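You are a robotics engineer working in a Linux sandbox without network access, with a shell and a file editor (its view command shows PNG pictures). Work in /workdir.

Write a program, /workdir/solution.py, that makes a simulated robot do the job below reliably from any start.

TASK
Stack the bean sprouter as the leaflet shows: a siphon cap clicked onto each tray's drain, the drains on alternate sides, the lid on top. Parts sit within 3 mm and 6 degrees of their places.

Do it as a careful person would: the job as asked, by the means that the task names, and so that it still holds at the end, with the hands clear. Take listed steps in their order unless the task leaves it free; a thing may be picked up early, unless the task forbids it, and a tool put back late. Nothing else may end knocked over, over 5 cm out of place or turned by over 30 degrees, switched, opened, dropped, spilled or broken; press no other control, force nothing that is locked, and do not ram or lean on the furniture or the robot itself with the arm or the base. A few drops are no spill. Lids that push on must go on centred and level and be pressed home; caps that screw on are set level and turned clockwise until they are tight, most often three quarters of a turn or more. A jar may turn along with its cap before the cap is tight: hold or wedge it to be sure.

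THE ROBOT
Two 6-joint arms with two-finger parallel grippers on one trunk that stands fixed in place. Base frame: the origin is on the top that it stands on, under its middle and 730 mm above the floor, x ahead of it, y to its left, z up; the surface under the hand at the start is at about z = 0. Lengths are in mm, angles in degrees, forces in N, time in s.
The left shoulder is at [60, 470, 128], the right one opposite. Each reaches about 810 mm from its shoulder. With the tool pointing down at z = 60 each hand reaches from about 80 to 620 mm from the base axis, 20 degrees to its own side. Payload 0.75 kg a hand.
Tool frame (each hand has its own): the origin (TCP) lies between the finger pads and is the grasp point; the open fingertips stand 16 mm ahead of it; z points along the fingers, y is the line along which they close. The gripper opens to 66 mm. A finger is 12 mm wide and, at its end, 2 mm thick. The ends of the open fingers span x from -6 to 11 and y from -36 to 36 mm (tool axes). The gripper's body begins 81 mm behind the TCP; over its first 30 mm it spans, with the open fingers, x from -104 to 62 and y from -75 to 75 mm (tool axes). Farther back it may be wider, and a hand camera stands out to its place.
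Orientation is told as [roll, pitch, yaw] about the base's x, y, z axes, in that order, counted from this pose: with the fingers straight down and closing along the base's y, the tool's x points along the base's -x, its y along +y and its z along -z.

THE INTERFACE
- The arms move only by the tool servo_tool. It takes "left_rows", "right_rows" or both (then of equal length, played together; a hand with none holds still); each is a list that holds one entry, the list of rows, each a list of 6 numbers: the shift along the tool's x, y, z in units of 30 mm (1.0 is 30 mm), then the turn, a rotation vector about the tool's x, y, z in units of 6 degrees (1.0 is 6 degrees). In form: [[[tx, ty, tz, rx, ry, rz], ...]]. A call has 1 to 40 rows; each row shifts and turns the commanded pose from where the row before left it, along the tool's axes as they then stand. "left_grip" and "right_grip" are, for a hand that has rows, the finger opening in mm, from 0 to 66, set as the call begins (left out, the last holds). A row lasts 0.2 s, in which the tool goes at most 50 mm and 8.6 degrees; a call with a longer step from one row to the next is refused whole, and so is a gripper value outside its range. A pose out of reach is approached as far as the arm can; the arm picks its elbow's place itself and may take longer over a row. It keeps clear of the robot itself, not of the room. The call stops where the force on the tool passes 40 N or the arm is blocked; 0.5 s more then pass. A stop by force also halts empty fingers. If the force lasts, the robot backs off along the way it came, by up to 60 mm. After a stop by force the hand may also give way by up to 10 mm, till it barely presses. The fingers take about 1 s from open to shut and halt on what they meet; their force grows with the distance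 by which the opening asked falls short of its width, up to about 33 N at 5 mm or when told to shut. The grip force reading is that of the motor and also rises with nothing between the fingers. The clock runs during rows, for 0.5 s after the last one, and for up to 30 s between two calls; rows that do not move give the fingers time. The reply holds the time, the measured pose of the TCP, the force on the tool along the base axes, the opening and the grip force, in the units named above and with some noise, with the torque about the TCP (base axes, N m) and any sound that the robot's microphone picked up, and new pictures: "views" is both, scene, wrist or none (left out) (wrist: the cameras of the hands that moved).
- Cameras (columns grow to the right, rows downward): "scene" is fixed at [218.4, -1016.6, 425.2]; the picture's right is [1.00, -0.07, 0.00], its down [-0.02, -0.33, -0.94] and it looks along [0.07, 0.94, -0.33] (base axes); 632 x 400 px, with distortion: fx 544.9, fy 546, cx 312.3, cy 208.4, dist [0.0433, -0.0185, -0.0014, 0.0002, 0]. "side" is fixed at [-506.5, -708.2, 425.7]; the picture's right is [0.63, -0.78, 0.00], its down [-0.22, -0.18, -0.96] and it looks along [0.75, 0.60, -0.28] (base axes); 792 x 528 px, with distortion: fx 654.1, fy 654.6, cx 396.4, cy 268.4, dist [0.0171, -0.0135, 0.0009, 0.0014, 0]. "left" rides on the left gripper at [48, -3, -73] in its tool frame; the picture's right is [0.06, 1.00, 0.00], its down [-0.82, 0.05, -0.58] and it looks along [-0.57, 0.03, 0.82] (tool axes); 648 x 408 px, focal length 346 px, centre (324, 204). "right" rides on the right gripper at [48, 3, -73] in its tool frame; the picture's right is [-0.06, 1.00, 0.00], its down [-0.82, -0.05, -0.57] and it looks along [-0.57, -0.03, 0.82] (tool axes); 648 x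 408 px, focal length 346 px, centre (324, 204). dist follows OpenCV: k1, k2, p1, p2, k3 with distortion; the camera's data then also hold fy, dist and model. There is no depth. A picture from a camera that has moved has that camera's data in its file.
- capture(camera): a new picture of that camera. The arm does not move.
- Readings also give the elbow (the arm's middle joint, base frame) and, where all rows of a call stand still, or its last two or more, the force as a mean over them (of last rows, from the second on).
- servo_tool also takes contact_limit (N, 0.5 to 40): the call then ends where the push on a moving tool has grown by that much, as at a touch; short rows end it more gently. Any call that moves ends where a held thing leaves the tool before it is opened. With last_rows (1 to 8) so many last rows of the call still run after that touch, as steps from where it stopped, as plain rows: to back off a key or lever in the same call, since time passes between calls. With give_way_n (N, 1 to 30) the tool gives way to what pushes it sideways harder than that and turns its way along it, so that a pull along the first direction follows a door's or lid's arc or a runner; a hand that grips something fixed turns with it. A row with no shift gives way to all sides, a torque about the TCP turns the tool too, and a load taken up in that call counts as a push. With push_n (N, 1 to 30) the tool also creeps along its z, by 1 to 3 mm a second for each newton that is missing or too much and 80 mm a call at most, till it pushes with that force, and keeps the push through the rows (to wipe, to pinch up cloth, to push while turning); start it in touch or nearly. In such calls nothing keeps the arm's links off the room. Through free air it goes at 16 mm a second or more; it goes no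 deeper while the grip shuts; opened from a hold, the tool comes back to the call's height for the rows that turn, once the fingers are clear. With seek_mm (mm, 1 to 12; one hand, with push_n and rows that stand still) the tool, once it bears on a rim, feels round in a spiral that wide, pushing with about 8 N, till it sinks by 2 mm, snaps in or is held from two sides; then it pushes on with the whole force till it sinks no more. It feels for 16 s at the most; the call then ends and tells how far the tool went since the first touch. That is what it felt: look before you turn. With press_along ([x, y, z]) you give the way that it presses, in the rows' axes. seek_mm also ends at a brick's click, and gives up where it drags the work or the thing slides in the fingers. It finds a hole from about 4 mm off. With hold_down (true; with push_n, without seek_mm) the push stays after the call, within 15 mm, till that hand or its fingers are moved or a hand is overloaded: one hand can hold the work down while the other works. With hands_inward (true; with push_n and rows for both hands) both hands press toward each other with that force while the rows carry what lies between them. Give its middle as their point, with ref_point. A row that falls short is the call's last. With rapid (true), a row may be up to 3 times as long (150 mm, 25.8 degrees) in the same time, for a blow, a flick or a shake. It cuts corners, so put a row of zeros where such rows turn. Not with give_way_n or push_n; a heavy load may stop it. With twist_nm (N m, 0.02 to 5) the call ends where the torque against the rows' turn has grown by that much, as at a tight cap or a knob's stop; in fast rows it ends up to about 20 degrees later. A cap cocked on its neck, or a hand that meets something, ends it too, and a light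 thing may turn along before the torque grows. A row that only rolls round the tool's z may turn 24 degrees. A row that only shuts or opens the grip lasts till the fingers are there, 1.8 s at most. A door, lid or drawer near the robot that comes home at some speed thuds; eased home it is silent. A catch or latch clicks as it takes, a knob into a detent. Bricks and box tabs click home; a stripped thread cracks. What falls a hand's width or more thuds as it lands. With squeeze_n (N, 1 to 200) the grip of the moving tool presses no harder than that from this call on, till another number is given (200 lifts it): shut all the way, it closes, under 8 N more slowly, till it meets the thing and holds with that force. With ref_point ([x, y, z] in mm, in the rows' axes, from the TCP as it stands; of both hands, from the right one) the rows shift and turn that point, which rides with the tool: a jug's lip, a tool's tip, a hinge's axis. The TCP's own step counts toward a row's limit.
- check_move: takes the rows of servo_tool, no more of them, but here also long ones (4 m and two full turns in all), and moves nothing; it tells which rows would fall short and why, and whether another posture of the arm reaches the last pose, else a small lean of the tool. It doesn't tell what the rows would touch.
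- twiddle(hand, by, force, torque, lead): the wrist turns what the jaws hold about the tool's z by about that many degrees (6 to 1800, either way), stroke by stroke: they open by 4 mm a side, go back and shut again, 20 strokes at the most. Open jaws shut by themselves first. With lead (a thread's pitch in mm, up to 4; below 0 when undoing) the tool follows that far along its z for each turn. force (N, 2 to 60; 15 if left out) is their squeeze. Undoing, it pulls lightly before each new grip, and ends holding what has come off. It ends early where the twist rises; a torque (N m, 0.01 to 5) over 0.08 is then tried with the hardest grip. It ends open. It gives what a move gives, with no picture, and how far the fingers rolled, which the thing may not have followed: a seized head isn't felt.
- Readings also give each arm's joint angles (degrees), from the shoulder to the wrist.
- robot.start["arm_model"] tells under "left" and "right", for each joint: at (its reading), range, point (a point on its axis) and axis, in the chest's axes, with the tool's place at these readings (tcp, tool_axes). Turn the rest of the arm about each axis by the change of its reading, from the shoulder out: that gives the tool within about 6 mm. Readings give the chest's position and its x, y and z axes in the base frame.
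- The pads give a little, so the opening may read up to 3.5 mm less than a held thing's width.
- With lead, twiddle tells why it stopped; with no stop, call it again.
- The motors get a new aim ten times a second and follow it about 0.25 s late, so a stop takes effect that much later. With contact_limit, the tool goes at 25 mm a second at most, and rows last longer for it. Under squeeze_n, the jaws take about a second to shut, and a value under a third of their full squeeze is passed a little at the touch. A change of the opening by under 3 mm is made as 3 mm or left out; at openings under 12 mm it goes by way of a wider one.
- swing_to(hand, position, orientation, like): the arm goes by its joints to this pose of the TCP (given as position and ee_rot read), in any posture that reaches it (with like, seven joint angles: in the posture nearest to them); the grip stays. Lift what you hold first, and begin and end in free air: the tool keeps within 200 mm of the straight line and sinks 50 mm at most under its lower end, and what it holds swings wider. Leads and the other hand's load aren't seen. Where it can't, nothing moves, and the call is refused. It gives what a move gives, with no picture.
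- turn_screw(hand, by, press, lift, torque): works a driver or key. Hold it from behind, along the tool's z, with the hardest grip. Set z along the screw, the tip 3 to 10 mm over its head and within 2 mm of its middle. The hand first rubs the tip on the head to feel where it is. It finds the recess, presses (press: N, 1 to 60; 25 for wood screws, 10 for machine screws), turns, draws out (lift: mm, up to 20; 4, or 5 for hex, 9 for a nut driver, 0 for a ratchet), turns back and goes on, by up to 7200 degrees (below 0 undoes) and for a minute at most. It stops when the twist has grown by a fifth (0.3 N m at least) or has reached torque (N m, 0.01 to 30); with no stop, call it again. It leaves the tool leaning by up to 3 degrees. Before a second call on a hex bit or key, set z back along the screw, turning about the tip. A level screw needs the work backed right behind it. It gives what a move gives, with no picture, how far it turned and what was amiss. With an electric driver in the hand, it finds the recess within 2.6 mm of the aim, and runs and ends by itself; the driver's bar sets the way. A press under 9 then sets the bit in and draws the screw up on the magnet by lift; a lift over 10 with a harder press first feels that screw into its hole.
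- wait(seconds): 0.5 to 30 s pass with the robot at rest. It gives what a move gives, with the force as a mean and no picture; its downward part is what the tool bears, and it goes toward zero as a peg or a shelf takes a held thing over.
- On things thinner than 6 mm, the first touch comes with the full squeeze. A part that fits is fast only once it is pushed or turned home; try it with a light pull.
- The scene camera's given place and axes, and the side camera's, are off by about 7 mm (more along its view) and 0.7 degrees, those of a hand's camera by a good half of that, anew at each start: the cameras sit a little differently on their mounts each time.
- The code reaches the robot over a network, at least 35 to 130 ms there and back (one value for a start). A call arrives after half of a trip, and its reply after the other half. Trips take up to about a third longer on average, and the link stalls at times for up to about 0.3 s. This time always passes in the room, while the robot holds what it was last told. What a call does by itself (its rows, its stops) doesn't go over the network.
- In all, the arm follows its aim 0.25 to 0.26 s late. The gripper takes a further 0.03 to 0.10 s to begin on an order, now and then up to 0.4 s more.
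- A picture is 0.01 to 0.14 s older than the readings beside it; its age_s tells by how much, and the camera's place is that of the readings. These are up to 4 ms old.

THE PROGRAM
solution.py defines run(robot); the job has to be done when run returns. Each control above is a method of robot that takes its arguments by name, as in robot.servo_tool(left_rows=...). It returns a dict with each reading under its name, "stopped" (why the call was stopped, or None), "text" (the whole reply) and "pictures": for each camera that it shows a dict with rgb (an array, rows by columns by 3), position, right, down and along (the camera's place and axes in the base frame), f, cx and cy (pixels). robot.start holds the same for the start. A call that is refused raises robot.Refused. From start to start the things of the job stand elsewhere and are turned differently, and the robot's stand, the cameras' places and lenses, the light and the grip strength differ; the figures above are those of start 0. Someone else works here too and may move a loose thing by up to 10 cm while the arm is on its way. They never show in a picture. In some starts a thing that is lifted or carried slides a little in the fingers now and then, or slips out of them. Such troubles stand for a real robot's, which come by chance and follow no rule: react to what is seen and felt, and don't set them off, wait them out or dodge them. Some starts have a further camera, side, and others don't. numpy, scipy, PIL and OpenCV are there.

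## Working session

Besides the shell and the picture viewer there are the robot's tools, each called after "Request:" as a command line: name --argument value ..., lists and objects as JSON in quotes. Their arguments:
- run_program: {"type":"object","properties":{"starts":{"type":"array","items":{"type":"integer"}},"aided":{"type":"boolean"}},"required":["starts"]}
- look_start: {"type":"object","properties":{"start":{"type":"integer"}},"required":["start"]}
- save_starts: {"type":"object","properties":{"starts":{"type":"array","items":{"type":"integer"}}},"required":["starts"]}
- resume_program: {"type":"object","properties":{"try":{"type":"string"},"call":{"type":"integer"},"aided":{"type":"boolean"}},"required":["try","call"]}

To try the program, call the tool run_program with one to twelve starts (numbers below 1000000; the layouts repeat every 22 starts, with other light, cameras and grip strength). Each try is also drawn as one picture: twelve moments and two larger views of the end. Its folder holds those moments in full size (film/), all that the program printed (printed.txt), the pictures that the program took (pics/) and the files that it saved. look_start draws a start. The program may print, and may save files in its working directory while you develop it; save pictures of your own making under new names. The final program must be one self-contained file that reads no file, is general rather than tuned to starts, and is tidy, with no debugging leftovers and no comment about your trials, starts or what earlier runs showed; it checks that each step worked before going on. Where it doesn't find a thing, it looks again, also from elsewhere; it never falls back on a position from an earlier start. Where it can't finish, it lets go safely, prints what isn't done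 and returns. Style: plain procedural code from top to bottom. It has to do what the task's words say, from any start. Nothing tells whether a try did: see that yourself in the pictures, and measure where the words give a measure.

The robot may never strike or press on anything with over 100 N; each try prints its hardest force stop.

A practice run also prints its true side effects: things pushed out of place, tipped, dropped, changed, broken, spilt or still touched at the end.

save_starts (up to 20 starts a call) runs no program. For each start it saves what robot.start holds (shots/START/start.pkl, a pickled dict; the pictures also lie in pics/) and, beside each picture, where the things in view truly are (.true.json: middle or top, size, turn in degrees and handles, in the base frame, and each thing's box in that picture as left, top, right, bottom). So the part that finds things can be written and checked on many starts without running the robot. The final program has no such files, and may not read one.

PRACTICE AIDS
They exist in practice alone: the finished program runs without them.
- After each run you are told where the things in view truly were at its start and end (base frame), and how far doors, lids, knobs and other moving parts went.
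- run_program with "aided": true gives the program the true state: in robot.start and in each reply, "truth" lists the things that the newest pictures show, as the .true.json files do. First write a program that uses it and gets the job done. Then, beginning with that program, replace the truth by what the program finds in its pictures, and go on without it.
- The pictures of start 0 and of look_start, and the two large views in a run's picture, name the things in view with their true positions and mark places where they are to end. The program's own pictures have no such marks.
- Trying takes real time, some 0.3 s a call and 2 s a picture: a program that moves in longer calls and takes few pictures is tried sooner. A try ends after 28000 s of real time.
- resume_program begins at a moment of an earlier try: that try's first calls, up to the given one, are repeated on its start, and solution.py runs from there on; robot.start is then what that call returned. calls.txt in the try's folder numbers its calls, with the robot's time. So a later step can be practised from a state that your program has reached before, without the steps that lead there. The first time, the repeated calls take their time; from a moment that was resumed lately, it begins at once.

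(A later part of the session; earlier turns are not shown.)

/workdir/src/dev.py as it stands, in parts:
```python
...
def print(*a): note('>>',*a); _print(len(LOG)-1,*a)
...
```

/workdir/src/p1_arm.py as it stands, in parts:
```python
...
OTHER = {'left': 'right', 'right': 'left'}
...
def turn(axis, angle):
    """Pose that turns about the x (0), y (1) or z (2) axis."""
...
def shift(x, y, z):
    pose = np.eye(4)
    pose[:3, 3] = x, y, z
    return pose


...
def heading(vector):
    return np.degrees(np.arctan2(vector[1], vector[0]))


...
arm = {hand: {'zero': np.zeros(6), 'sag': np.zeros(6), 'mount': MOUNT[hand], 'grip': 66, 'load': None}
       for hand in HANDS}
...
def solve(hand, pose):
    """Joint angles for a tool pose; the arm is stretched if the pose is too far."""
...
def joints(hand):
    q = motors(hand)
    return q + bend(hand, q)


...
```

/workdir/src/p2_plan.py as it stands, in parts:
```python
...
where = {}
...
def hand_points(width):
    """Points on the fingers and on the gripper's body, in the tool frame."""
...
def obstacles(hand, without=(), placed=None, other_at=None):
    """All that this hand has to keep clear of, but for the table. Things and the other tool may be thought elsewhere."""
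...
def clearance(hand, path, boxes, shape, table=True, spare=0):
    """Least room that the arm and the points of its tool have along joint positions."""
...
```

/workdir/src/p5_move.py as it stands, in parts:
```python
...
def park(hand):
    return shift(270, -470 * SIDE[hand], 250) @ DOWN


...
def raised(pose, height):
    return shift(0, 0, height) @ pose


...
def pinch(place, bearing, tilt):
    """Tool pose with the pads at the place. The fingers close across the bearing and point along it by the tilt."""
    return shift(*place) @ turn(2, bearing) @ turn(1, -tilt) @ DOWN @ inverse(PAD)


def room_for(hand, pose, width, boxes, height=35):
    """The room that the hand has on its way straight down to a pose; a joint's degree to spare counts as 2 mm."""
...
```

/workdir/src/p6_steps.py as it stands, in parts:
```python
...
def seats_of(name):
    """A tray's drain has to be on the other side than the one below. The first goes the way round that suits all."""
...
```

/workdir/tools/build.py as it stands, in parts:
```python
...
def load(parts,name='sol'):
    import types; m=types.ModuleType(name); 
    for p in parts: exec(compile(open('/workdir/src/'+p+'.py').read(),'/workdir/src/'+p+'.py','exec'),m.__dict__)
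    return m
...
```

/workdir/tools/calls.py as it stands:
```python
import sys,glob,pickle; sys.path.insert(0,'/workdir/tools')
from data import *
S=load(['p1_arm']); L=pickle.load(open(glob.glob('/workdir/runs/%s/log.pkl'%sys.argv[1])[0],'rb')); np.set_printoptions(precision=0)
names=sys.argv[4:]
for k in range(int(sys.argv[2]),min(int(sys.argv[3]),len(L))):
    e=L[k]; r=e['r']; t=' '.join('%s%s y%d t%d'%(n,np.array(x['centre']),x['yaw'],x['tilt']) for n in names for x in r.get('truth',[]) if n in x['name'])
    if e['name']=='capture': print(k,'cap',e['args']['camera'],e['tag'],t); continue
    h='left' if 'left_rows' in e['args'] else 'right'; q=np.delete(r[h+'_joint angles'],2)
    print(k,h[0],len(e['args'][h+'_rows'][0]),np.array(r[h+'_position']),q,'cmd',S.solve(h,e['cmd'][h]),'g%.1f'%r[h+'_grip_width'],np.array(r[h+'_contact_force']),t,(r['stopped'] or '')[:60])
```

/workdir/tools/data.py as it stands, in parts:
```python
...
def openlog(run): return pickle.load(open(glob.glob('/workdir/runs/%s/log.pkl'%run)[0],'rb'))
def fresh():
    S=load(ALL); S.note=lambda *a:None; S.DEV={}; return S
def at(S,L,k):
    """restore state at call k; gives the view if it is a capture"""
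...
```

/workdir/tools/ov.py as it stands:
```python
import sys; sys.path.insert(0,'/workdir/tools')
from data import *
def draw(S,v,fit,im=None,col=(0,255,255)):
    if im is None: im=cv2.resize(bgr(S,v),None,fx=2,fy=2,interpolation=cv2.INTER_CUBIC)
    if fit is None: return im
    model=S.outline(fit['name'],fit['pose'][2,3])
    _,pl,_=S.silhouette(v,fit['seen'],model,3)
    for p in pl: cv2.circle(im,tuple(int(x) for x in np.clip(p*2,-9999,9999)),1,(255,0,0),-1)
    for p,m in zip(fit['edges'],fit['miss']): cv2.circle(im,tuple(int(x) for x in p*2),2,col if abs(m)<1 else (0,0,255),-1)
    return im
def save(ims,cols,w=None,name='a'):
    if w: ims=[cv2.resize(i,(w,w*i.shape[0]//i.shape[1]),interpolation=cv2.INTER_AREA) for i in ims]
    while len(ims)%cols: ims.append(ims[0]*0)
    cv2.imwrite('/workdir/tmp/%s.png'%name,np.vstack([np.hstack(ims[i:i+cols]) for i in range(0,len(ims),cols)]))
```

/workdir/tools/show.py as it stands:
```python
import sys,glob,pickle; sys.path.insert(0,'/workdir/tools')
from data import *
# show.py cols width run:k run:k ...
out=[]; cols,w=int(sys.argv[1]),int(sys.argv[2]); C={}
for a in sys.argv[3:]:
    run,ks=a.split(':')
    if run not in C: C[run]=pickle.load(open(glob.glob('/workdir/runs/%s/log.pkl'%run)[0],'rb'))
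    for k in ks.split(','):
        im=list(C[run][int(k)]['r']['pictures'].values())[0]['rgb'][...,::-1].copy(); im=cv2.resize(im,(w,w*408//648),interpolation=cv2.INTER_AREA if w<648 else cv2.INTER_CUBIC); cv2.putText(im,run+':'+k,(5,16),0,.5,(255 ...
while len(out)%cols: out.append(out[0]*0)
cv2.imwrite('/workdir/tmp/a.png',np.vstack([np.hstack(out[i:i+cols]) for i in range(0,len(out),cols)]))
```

View /workdir/tmp/a.png

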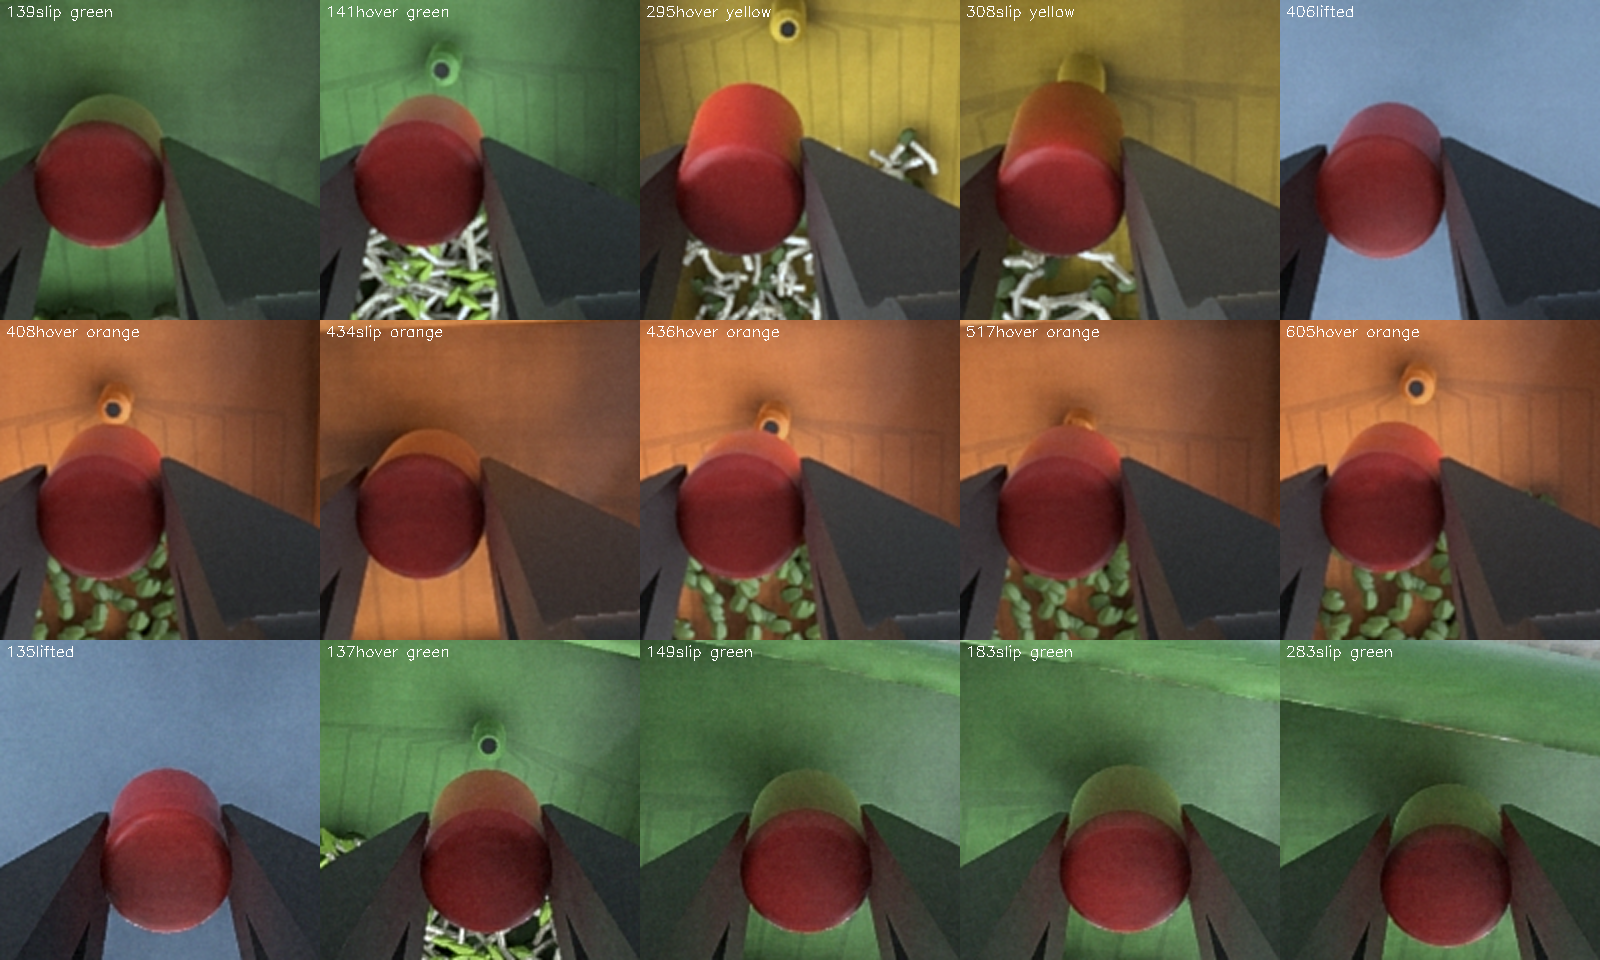

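```bash
cd /workdir; python3 tools/calls.py 021_start0 226 270 siphon | cut -c1-220; python3 tools/show.py 3 600 021_start0:229,233,245,248,259,268
```

```text
226 r 21 [ 263. -475.  250.] [ -1. -28. 112.  -1.  98.  -4.] cmd [  0. -29. 112.  -1.  98.  -3.] g66.0 [11.  1.  6.] siphon[ 161. -363.    9.] y109 t90 siphon[236.  53.  60.] y69 t0 siphon[ 143. -295.    9.] y27 t90 
227 r 40 [ 237. -274.  121.] [  44.    6.  110.    5.   94. -148.] cmd [  49.   10.  109.    6.   94. -166.] g66.0 [-9. -9. -1.] siphon[ 161. -363.    9.] y109 t90 siphon[236.  53.  60.] y69 t0 siphon[ 143. -295.    9.] 
228 r 9 [ 217. -254.  103.] [  49.   10.  109.    6.   94. -166.] cmd [  49.   10.  109.    6.   94. -166.] g66.0 [-6. -8.  0.] siphon[ 161. -363.    9.] y109 t90 siphon[236.  53.  60.] y69 t0 siphon[ 143. -295.    9.] y
229 cap right  siphon[ 161. -363.    9.] y109 t90 siphon[236.  53.  60.] y69 t0 siphon[ 143. -295.    9.] y27 t90
230 r 5 [ 217. -254.  102.] [  49.   10.  109.    6.   94. -166.] cmd [  49.   10.  109.    6.   94. -166.] g44.0 [-7. -9.  0.] siphon[ 161. -363.    9.] y109 t90 siphon[236.  53.  60.] y69 t0 siphon[ 143. -295.    9.] y
231 r 40 [ 159. -296.   55.] [ 62. -18. 144.  -2.  56.  31.] cmd [ 62. -18. 145.  -2.  56.  34.] g44.0 [ 7. 10. -1.] siphon[ 161. -363.    9.] y109 t90 siphon[236.  53.  60.] y69 t0 siphon[ 163. -205.    9.] y119 t88 
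232 r 3 [ 158. -298.   54.] [ 62. -18. 144.  -3.  56.  34.] cmd [ 62. -18. 145.  -2.  56.  34.] g44.0 [7. 8. 0.] siphon[ 161. -363.    9.] y109 t90 siphon[236.  53.  60.] y69 t0 siphon[ 163. -205.    9.] y119 t88 
233 cap right  siphon[ 161. -363.    9.] y109 t90 siphon[236.  53.  60.] y69 t0 siphon[ 163. -205.    9.] y119 t88
234 r 16 [ 261. -475.  248.] [ -0. -28. 113.  -1.  98.  -3.] cmd [  0. -28. 112.  -2.  98.  -2.] g44.0 [ 2.  1. -6.] siphon[ 161. -363.    9.] y109 t90 siphon[236.  53.  60.] y69 t0 siphon[ 163. -205.    9.] y119 t88 
235 r 5 [ 261. -475.  249.] [ -0. -28. 113.  -1.  98.  -3.] cmd [  0. -28. 112.  -2.  98.  -2.] g66.0 [-0.  1. -8.] siphon[ 161. -363.    9.] y109 t90 siphon[236.  53.  60.] y69 t0 siphon[ 163. -205.    9.] y119 t88 
236 r 19 [ 163. -336.  279.] [ 53. -35. 111.  -0. 103. -54.] cmd [ 53. -35. 111.  -1. 104. -54.] g66.0 [ 3.  1. -9.] siphon[ 161. -363.    9.] y109 t90 siphon[236.  53.  60.] y69 t0 siphon[ 163. -205.    9.] y119 t88 
237 cap right  siphon[ 161. -363.    9.] y109 t90 siphon[236.  53.  60.] y69 t0 siphon[ 163. -205.    9.] y119 t88
238 r 40 [ 128. -204.  262.] [ 82.  -4.  91. -10. 112. 148.] cmd [ 83.  -3.  90. -10. 112. 153.] g66.0 [ -0. -13.  -7.] siphon[ 161. -363.    9.] y109 t90 siphon[236.  53.  60.] y69 t0 siphon[ 163. -205.    9.] y119 t88 
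239 r 5 [ 127. -201.  262.] [ 83.  -4.  90. -10. 112. 154.] cmd [ 83.  -3.  90. -10. 112. 153.] g66.0 [ -0. -11.  -6.] siphon[ 161. -363.    9.] y109 t90 siphon[236.  53.  60.] y69 t0 siphon[ 163. -205.    9.] y119 t88 
240 cap right  siphon[ 161. -363.    9.] y109 t90 siphon[236.  53.  60.] y69 t0 siphon[ 163. -205.    9.] y119 t88
241 r 15 [  55. -299.  261.] [114. -32. 115. -19. 106. 108.] cmd [113. -32. 116. -19. 105. 107.] g66.0 [-2.  9.  7.] siphon[ 161. -363.    9.] y109 t90 siphon[236.  53.  60.] y69 t0 siphon[ 163. -205.    9.] y119 t88 
242 cap right  siphon[ 161. -363.    9.] y109 t90 siphon[236.  53.  60.] y69 t0 siphon[ 163. -205.    9.] y119 t88
243 r 25 [ 262. -477.  250.] [ -1. -28. 113.  -1.  98.  -4.] cmd [ -1. -27. 112.  -1.  97.  -4.] g66.0 [-8.  2. -6.] siphon[ 161. -363.    9.] y109 t90 siphon[236.  53.  60.] y69 t0 siphon[ 163. -205.    9.] y119 t88 
244 r 35 [ 154. -285.  105.] [ 80.  -3. 125. -17.  88. 157.] cmd [ 80.  -2. 126. -17.  88. 157.] g66.0 [1. 1. 5.] siphon[ 161. -363.    9.] y109 t90 siphon[236.  53.  60.] y69 t0 siphon[ 163. -205.    9.] y119 t88 
245 cap right  siphon[ 161. -363.    9.] y109 t90 siphon[236.  53.  60.] y69 t0 siphon[ 163. -205.    9.] y119 t88
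246 r 5 [ 154. -285.  105.] [ 80.  -3. 126. -17.  88. 157.] cmd [ 80.  -2. 126. -17.  88. 157.] g44.0 [-0. -1.  3.] siphon[ 161. -363.    9.] y109 t90 siphon[236.  53.  60.] y69 t0 siphon[ 163. -205.    9.] y119 t88 
247 r 5 [ 172. -352.   65.] [ 77.   1. 138. -25.  83. 158.] cmd [ 77.   2. 139. -25.  83. 157.] g44.0 [-2.  2.  7.] siphon[ 161. -363.    9.] y109 t90 siphon[236.  53.  60.] y69 t0 siphon[ 163. -205.    9.] y119 t88 
248 cap right  siphon[ 161. -363.    9.] y109 t90 siphon[236.  53.  60.] y69 t0 siphon[ 163. -205.    9.] y119 t88
249 r 2 [ 171. -359.   53.] [ 77.   3. 140. -25.  81. 158.] cmd [ 77.   4. 140. -25.  81. 158.] g44.0 [-1.  4.  7.] siphon[ 161. -363.    9.] y109 t90 siphon[236.  53.  60.] y69 t0 siphon[ 163. -205.    9.] y119 t88 
250 r 2 [ 172. -358.   49.] [ 77.   4. 140. -25.  80. 159.] cmd [ 77.   4. 141. -25.  80. 159.] g44.0 [0. 4. 5.] siphon[ 161. -363.    9.] y109 t90 siphon[236.  53.  60.] y69 t0 siphon[ 163. -205.    9.] y119 t88 
251 r 2 [ 172. -357.   50.] [ 77.   3. 140. -25.  80. 159.] cmd [ 77.   2. 141. -25.  80. 159.] g44.0 [ 4. 10. -6.] siphon[ 161. -363.    9.] y109 t90 siphon[236.  53.  60.] y69 t0 siphon[ 163. -205.    9.] y119 t88 
252 r 5 [ 172. -356.   29.] [ 77.   7. 141. -26.  75. 161.] cmd [ 77.   8. 141. -26.  75. 161.] g44.0 [-1.  3.  6.] siphon[ 161. -363.    9.] y109 t90 siphon[236.  53.  60.] y69 t0 siphon[ 163. -205.    9.] y119 t88 
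253 r 2 [ 172. -358.   26.] [ 77.   8. 141. -26.  75. 161.] cmd [ 77.   9. 141. -26.  75. 161.] g44.0 [-3. -8.  5.] siphon[ 161. -363.    9.] y109 t90 siphon[236.  53.  60.] y69 t0 siphon[ 163. -205.    9.] y119 t88 
254 r 2 [ 173. -356.   27.] [ 77.   8. 140. -26.  75. 161.] cmd [ 77.   7. 140. -26.  75. 161.] g44.0 [ 0.  1. -8.] siphon[ 161. -363.    9.] y109 t90 siphon[236.  53.  60.] y69 t0 siphon[ 163. -205.    9.] y119 t88 
255 r 5 [ 173. -354.   27.] [ 77.   8. 140. -26.  75. 161.] cmd [ 77.   7. 140. -26.  75. 161.] g16.7 [1. 0. 0.] siphon[ 163. -362.   10.] y18 t90 siphon[236.  53.  60.] y69 t0 siphon[ 163. -205.    9.] y119 t88 
256 r 6 [ 171. -357.   53.] [ 77.   2. 140. -25.  80. 158.] cmd [ 77.   2. 140. -25.  81. 158.] g16.7 [ -0.  -1. -10.] siphon[ 162. -364.   35.] y17 t90 siphon[236.  53.  60.] y69 t0 siphon[ 163. -205.    9.] y119 t88 
257 r 40 [ 165. -318.   56.] [ 73.  10. 128. -16.  88.  12.] cmd [ 72.  12. 126. -15.  89. -14.] g16.7 [ -4. -11.  -0.] siphon[ 154. -326.   40.] y85 t19 siphon[236.  53.  60.] y69 t0 siphon[ 163. -205.    9.] y119 t88 
258 r 16 [ 164. -312.   57.] [ 72.  12. 126. -15.  89. -14.] cmd [ 72.  12. 126. -15.  89. -14.] g16.7 [-4. -9.  1.] siphon[ 152. -319.   41.] y101 t2 siphon[236.  53.  60.] y69 t0 siphon[ 163. -205.    9.] y119 t88 
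259 cap right put siphon[ 152. -319.   41.] y101 t2 siphon[236.  53.  60.] y69 t0 siphon[ 163. -205.    9.] y119 t88
260 r 17 [ 164. -314.   42.] [ 68.  -2. 137. -12.  70. -20.] cmd [ 67.  -3. 137. -11.  69. -20.] g16.7 [ 4. 11. -4.] siphon[ 153. -314.   25.] y103 t24 siphon[236.  53.  60.] y69 t0 siphon[ 163. -205.    9.] y119 t88 
261 r 2 [ 164. -316.   37.] [ 67.  -2. 137. -11.  69. -20.] cmd [ 67.  -1. 138. -11.  68. -20.] g16.7 [-0.  3.  7.] siphon[ 153. -316.   20.] y102 t24 siphon[236.  53.  60.] y69 t0 siphon[ 163. -205.    9.] y119 t88 
262 r 2 [ 163. -316.   36.] [ 67.  -2. 137. -11.  69. -20.] cmd [ 67.  -1. 137. -11.  68. -20.] g16.7 [-2. -9.  1.] siphon[ 153. -317.   19.] y102 t23 siphon[236.  53.  60.] y69 t0 siphon[ 163. -205.    9.] y119 t88 
263 r 2 [ 163. -316.   36.] [ 68.  -2. 137. -11.  69. -20.] cmd [ 68.  -1. 137. -11.  68. -20.] g16.7 [-3. -7.  0.] siphon[ 152. -316.   19.] y103 t23 siphon[236.  53.  60.] y69 t0 siphon[ 163. -205.    9.] y119 t88 
264 r 5 [ 164. -315.   36.] [ 68.  -2. 137. -11.  69. -20.] cmd [ 68.  -1. 137. -11.  68. -20.] g34.7 [-2. -7.  1.] siphon[ 152. -306.   12.] y100 t0 siphon[236.  53.  60.] y69 t0 siphon[ 163. -205.    9.] y119 t88 
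265 r 8 [ 162. -317.   71.] [ 68.  -7. 135. -11.  77. -21.] cmd [ 68.  -8. 134. -11.  77. -21.] g34.7 [ -2.   0. -10.] siphon[ 152. -306.   12.] y100 t0 siphon[236.  53.  60.] y69 t0 siphon[ 163. -205.    9.] y119 t88 
266 r 5 [ 163. -317.   72.] [ 68.  -7. 135. -11.  77. -21.] cmd [ 68.  -8. 134. -11.  77. -21.] g43.7 [ 2.  2. -8.] siphon[ 152. -306.   12.] y100 t0 siphon[236.  53.  60.] y69 t0 siphon[ 163. -205.    9.] y119 t88 
267 r 15 [ 162. -327.   63.] [ 56. -25. 148.  -2.  59.  24.] cmd [ 56. -25. 148.  -2.  59.  24.] g43.7 [ 7. 10.  1.] siphon[ 152. -306.   12.] y100 t0 siphon[236.  53.  60.] y69 t0 siphon[ 163. -205.    9.] y119 t88 
268 cap right  siphon[ 152. -306.   12.] y100 t0 siphon[236.  53.  60.] y69 t0 siphon[ 163. -205.    9.] y119 t88
269 r 14 [ 260. -475.  249.] [  0. -28. 112.  -1.  98.  -3.] cmd [  0. -28. 112.  -2.  98.  -2.] g43.7 [ 0.  1. -8.] siphon[ 152. -306.   12.] y100 t0 siphon[236.  53.  60.] y69 t0 siphon[ 163. -205.    9.] y119 t88 
```

View /workdir/tmp/a.png

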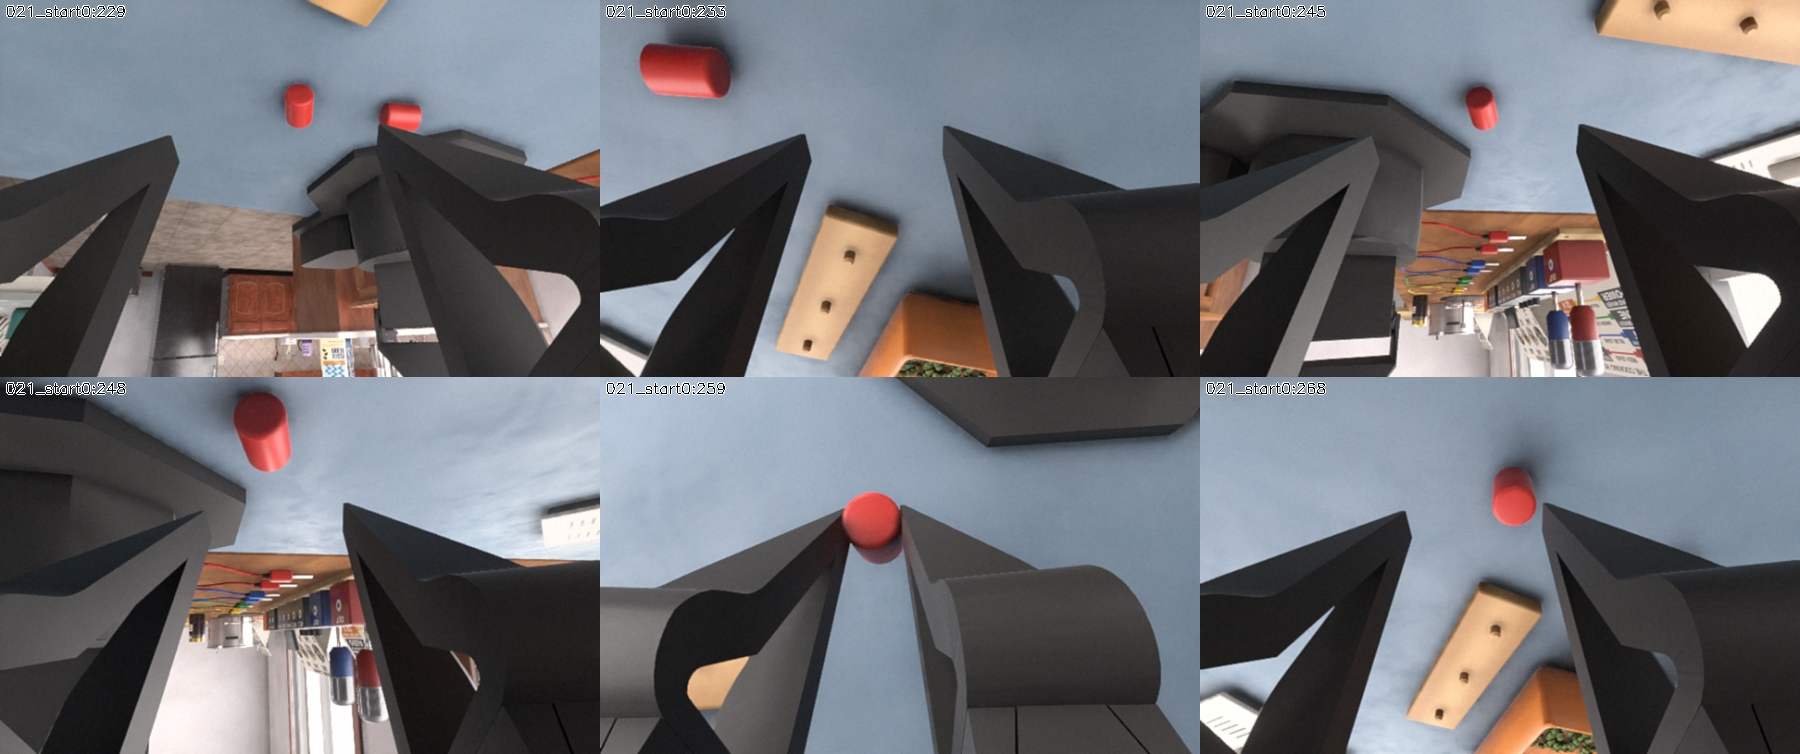

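```bash
cd /workdir; cat tools/ev_plan.py
python3 - <<'E'
import sys; sys.path.insert(0,'tools')
from ov import *
S=fresh(); L=openlog('021_start1'); at(S,L,266)
for n,p in S.where.items(): print(n,p[:3,3],S.heading(p[:3,0]))
name='orange'; seats=S.seats_of(name)
for hand in S.HANDS:
  boxes=S.obstacles(hand,without=[name],other_at=S.park(S.OTHER[hand]))
  for place in [(0,-53.5,32),(0,53.5,32)]:
    for b in (0,180):
      for tilt in (0,-20,20,-30,30):
        g=S.pinch(place,b,tilt); st=S.where[name]@g
        print(hand,place[1],b,tilt,'%.0f %.0f %.0f'%(S.room_for(hand,st,34,boxes,60),S.room_for(hand,S.raised(st,45),66,boxes,0),S.room_for(hand,seats[0]@g,26,boxes)),S.solve(hand,st).round(),S.solve(hand,seats[0]@g).round()) if hand=='right' else 0
E
```

```text
import sys; sys.path.insert(0,'tools')
from data import *
import os
for st in [int(a) for a in sys.argv[1:]] or range(22):
    S=load(['p1_arm','p2_plan','p3_vision','p4_survey','p4b_caps','p5_move']); D=pickle.load(open(f'tmp/sv{st}.pkl','rb')); S.where.update(D['where']); S.arm.update(D['arm']); L=logs(st)
    if 'cap0' not in S.where:
        V=views_of(S,L,'survey')+views_of(S,L,'cap')
        for k,f in enumerate([f for f in (S.fit_cap(V,p) for p in S.red_places(V)) if f][:3]): S.where['cap%d'%k]=f[0]
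        D['where']=dict(S.where); pickle.dump(D,open(f'tmp/sv{st}.pkl','wb'))
    t0=time.time(); s=''; B=lambda n:S.obstacles('right',without=[n],other_at=S.park('left'))
    S.where['green']=S.seat('green',S.where['dish'])
    for n in ('cap0','cap1','cap2'):
        W=S.where[n]; s+=' |'
        for k in range(3):
            p=S.plan_standing(n,B(n)); kind='S'
            if p is None: p=S.plan_laying(n,B(n)); kind='L'
            if p is None: s+=' none'; break
            s+=' %s w%d t%d r%d->(%d,%d)'%(kind,p[0],round(S.lean(p[1]@S.DOWN)),S.room_for('right',p[1],p[0],B(n)),*p[3][:2,3]); S.where[n]=S.cap_frame(p[3][:3,3],p[3][:3,2])
            if kind=='S': break
        stood=S.where[n] if S.posture(S.where[n])==1 else None
        if stood is not None: last=n,stood
        S.where[n]=W
    S.where[last[0]]=last[1]; s+=' ||'
    for first in (0,180):
        for n,yaw in (('green',first),('yellow',180),('orange',180)):
            S.where[n]=S.seat(n,S.where[S.BELOW[n]])@S.turn(2,yaw)
            for m in S.TRAYS[S.TRAYS.index(n)+1:]: S.where[m]=D['where'][m]
            p=S.plan_fitting(last[0],n,B(last[0]))
            s+=' --' if p is None else ' %d/%d'%(round(S.lean(p[1]@S.DOWN)),S.room_for('right',p[3]@S.shift(0,0,-5)@S.inverse(p[2])@p[1],28,B(last[0]),55))
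    print(st,s,'%.0fs'%(time.time()-t0))
green [230.5   -0.18  39.  ] -14.64504407260597
yellow [230.5   -0.18  79.  ] 165.35495592739403
orange [ 160.24 -153.77    0.  ] 179.11430832483745
dish [230.5   -0.18   0.  ] 165.35495592739403
lid [ 371.18 -452.63    0.  ] 19.46275100266402
leaflet [548. -32.   0.] -102.00000000000001
rack [ 228. -292.    0.] 6.000000000000001
cap2 [ 308.13 -280.97   15.57] 177.71552238983924
right -53.5 0 0 -1 1 23 [  75.   14.  109.    0.   57. -104.] [69. 18. 79. -0. 83. 84.]
right -53.5 0 -20 2 5 22 [ 86.  14. 112. -25.  55. -79.] [60. 21. 77. 19. 88. 73.]
right -53.5 0 20 -0 -1 22 [  65.   19.  104.   20.   67. -123.] [ 78.  18.  81. -20.  83.  96.]
right -53.5 0 -30 9 6 22 [ 91.  16. 113. -36.  58. -67.] [56. 23. 76. 28. 91. 69.]
right -53.5 0 30 -3 -1 21 [  61.   23.  101.   27.   73. -130.] [ 83.  19.  82. -30.  84. 102.]
right -53.5 180 0 -1 -1 23 [ 74.  14. 108.  -0.  57.  75.] [ 70.  18.  79.   0.  83. -96.]
right -53.5 180 -20 -1 -1 22 [ 65.  20. 103.  20.  67.  56.] [ 79.  18.  81. -20.  83. -83.]
right -53.5 180 20 3 3 22 [ 85.  14. 112. -25.  55. 100.] [  61.   21.   77.   19.   88. -106.]
right -53.5 180 -30 -1 -1 22 [ 60.  23. 100.  27.  73.  49.] [ 83.  19.  83. -30.  84. -77.]
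right -53.5 180 30 4 5 21 [ 90.  15. 113. -36.  58. 112.] [  57.   23.   76.   28.   91. -110.]
right 53.5 0 0 54 71 -1 [  70.   -2.  131.    0.   51. -109.] [ 70.  48.  27.  -0. 105.  85.]
right 53.5 0 -20 54 67 -1 [ 85.  -3. 135. -27.  49. -76.] [ 63.  55.  16.  21. 112.  85.]
right 53.5 0 20 53 70 -1 [  57.    4.  126.   19.   62. -133.] [ 78.  46.  34. -20. 101.  89.]
right 53.5 0 -30 54 64 -1 [ 92.  -1. 137. -39.  52. -61.] [ 60.  59.  11.  32. 115.  87.]
right 53.5 0 30 51 69 -1 [  52.    9.  123.   25.   69. -140.] [ 81.  46.  37. -30.  99.  91.]
right 53.5 180 0 54 71 -1 [ 69.  -2. 131.  -0.  51.  70.] [ 71.  48.  27.   0. 105. -94.]
right 53.5 180 -20 52 70 -1 [ 56.   5. 125.  19.  62.  47.] [ 78.  46.  34. -20. 100. -91.]
right 53.5 180 20 54 68 -1 [ 83.  -3. 135. -27.  49. 102.] [ 64.  54.  18.  21. 111. -95.]
right 53.5 180 -30 51 70 -1 [ 52.  10. 122.  25.  69.  39.] [ 82.  46.  37. -30.  99. -88.]
right 53.5 180 30 54 64 -1 [ 91.  -1. 137. -39.  53. 118.] [ 60.  59.  11.  32. 115. -93.]
```

```bash
cd /workdir; python3 - <<'E'
import sys; sys.path.insert(0,'tools')
from ov import *
S=fresh()
for run,ks in (('021_start5',(49,51,53,61)),('021_start2',(63,65,67))):
    L=openlog(run)
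    for k in ks:
        at(S,L,k); q=S.joints('left'); print(run,k,(S.shift(60,470,128)@S.turn(2,q[0])@S.turn(1,q[1])@S.shift(0,0,300))[:3,3],S.arm['left']['zero'][:2])
# guard statistics
out=pickle.load(open('runs/018_start3/probe.pkl','rb')); import re
S=fresh(); L=openlog('021_start6'); at(S,L,48); S.where.clear(); S.where['leaflet']=S.shift(2000,0,0)
b=S.obstacles('right'); sh=S.hand_points(66); R=[]
for path,t in out:
    m=re.search(r'rows? (\d+)',t); 
    if m and 'short' in t:
        k=int(m.group(1)); R.append((S.clearance('right',[path[k]],b,sh,False),S.clearance('right',[path[k-1]],b,sh,False),path[k][2]))
print(out[0][1][:300]); R=np.array(R); print(len(R)); print(R[np.argsort(-R[:,0])][:25].T.round())
E
```

```text
021_start5 49 [-45.96 545.4  398.35] [ 0.22 -0.46]
021_start5 51 [-46.85 545.09 398.08] [ 0.22 -0.46]
021_start5 53 [-46.14 545.72 398.19] [ 0.22 -0.46]
021_start5 61 [-50.62 544.66 396.68] [ 0.22 -0.46]
021_start2 63 [-45.07 552.74 396.54] [0.58 0.28]
021_start2 65 [-41.59 553.86 397.53] [0.58 0.28]
021_start2 67 [-42.48 553.78 397.22] [0.58 0.28]
right hand would fall short: row 38, 39, 40 (row 38: the arm would meet the robot's body; short by 7.0 mm and 0.0 degrees; no clear posture reaches the last pose from here; it does with the tool turned by [-9.0, 12.0, 1.0] degrees about the base axes)
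135
[[  3.   1.   0.  -1.  -1.  -1.  -1.  -2.  -2.  -2.  -2.  -2.  -2.  -2.  -2.  -3.  -3.  -3.  -3.  -3.  -3.  -3.  -3.  -3.  -3.]
 [  7.   4.   3.   2.   1.   3.   4.   2.   2.   2.   2.   2.   0.  -0.  -0.   1.   2.   0.   1.   1.   2.   0.   0.  -1.   0.]
 [145. 144. 146. 153. 147. 151. 155. 154. 155. 148. 148. 147. 145. 148. 160. 139. 147. 141. 149. 144. 151. 152. 156. 148. 150.]]
```

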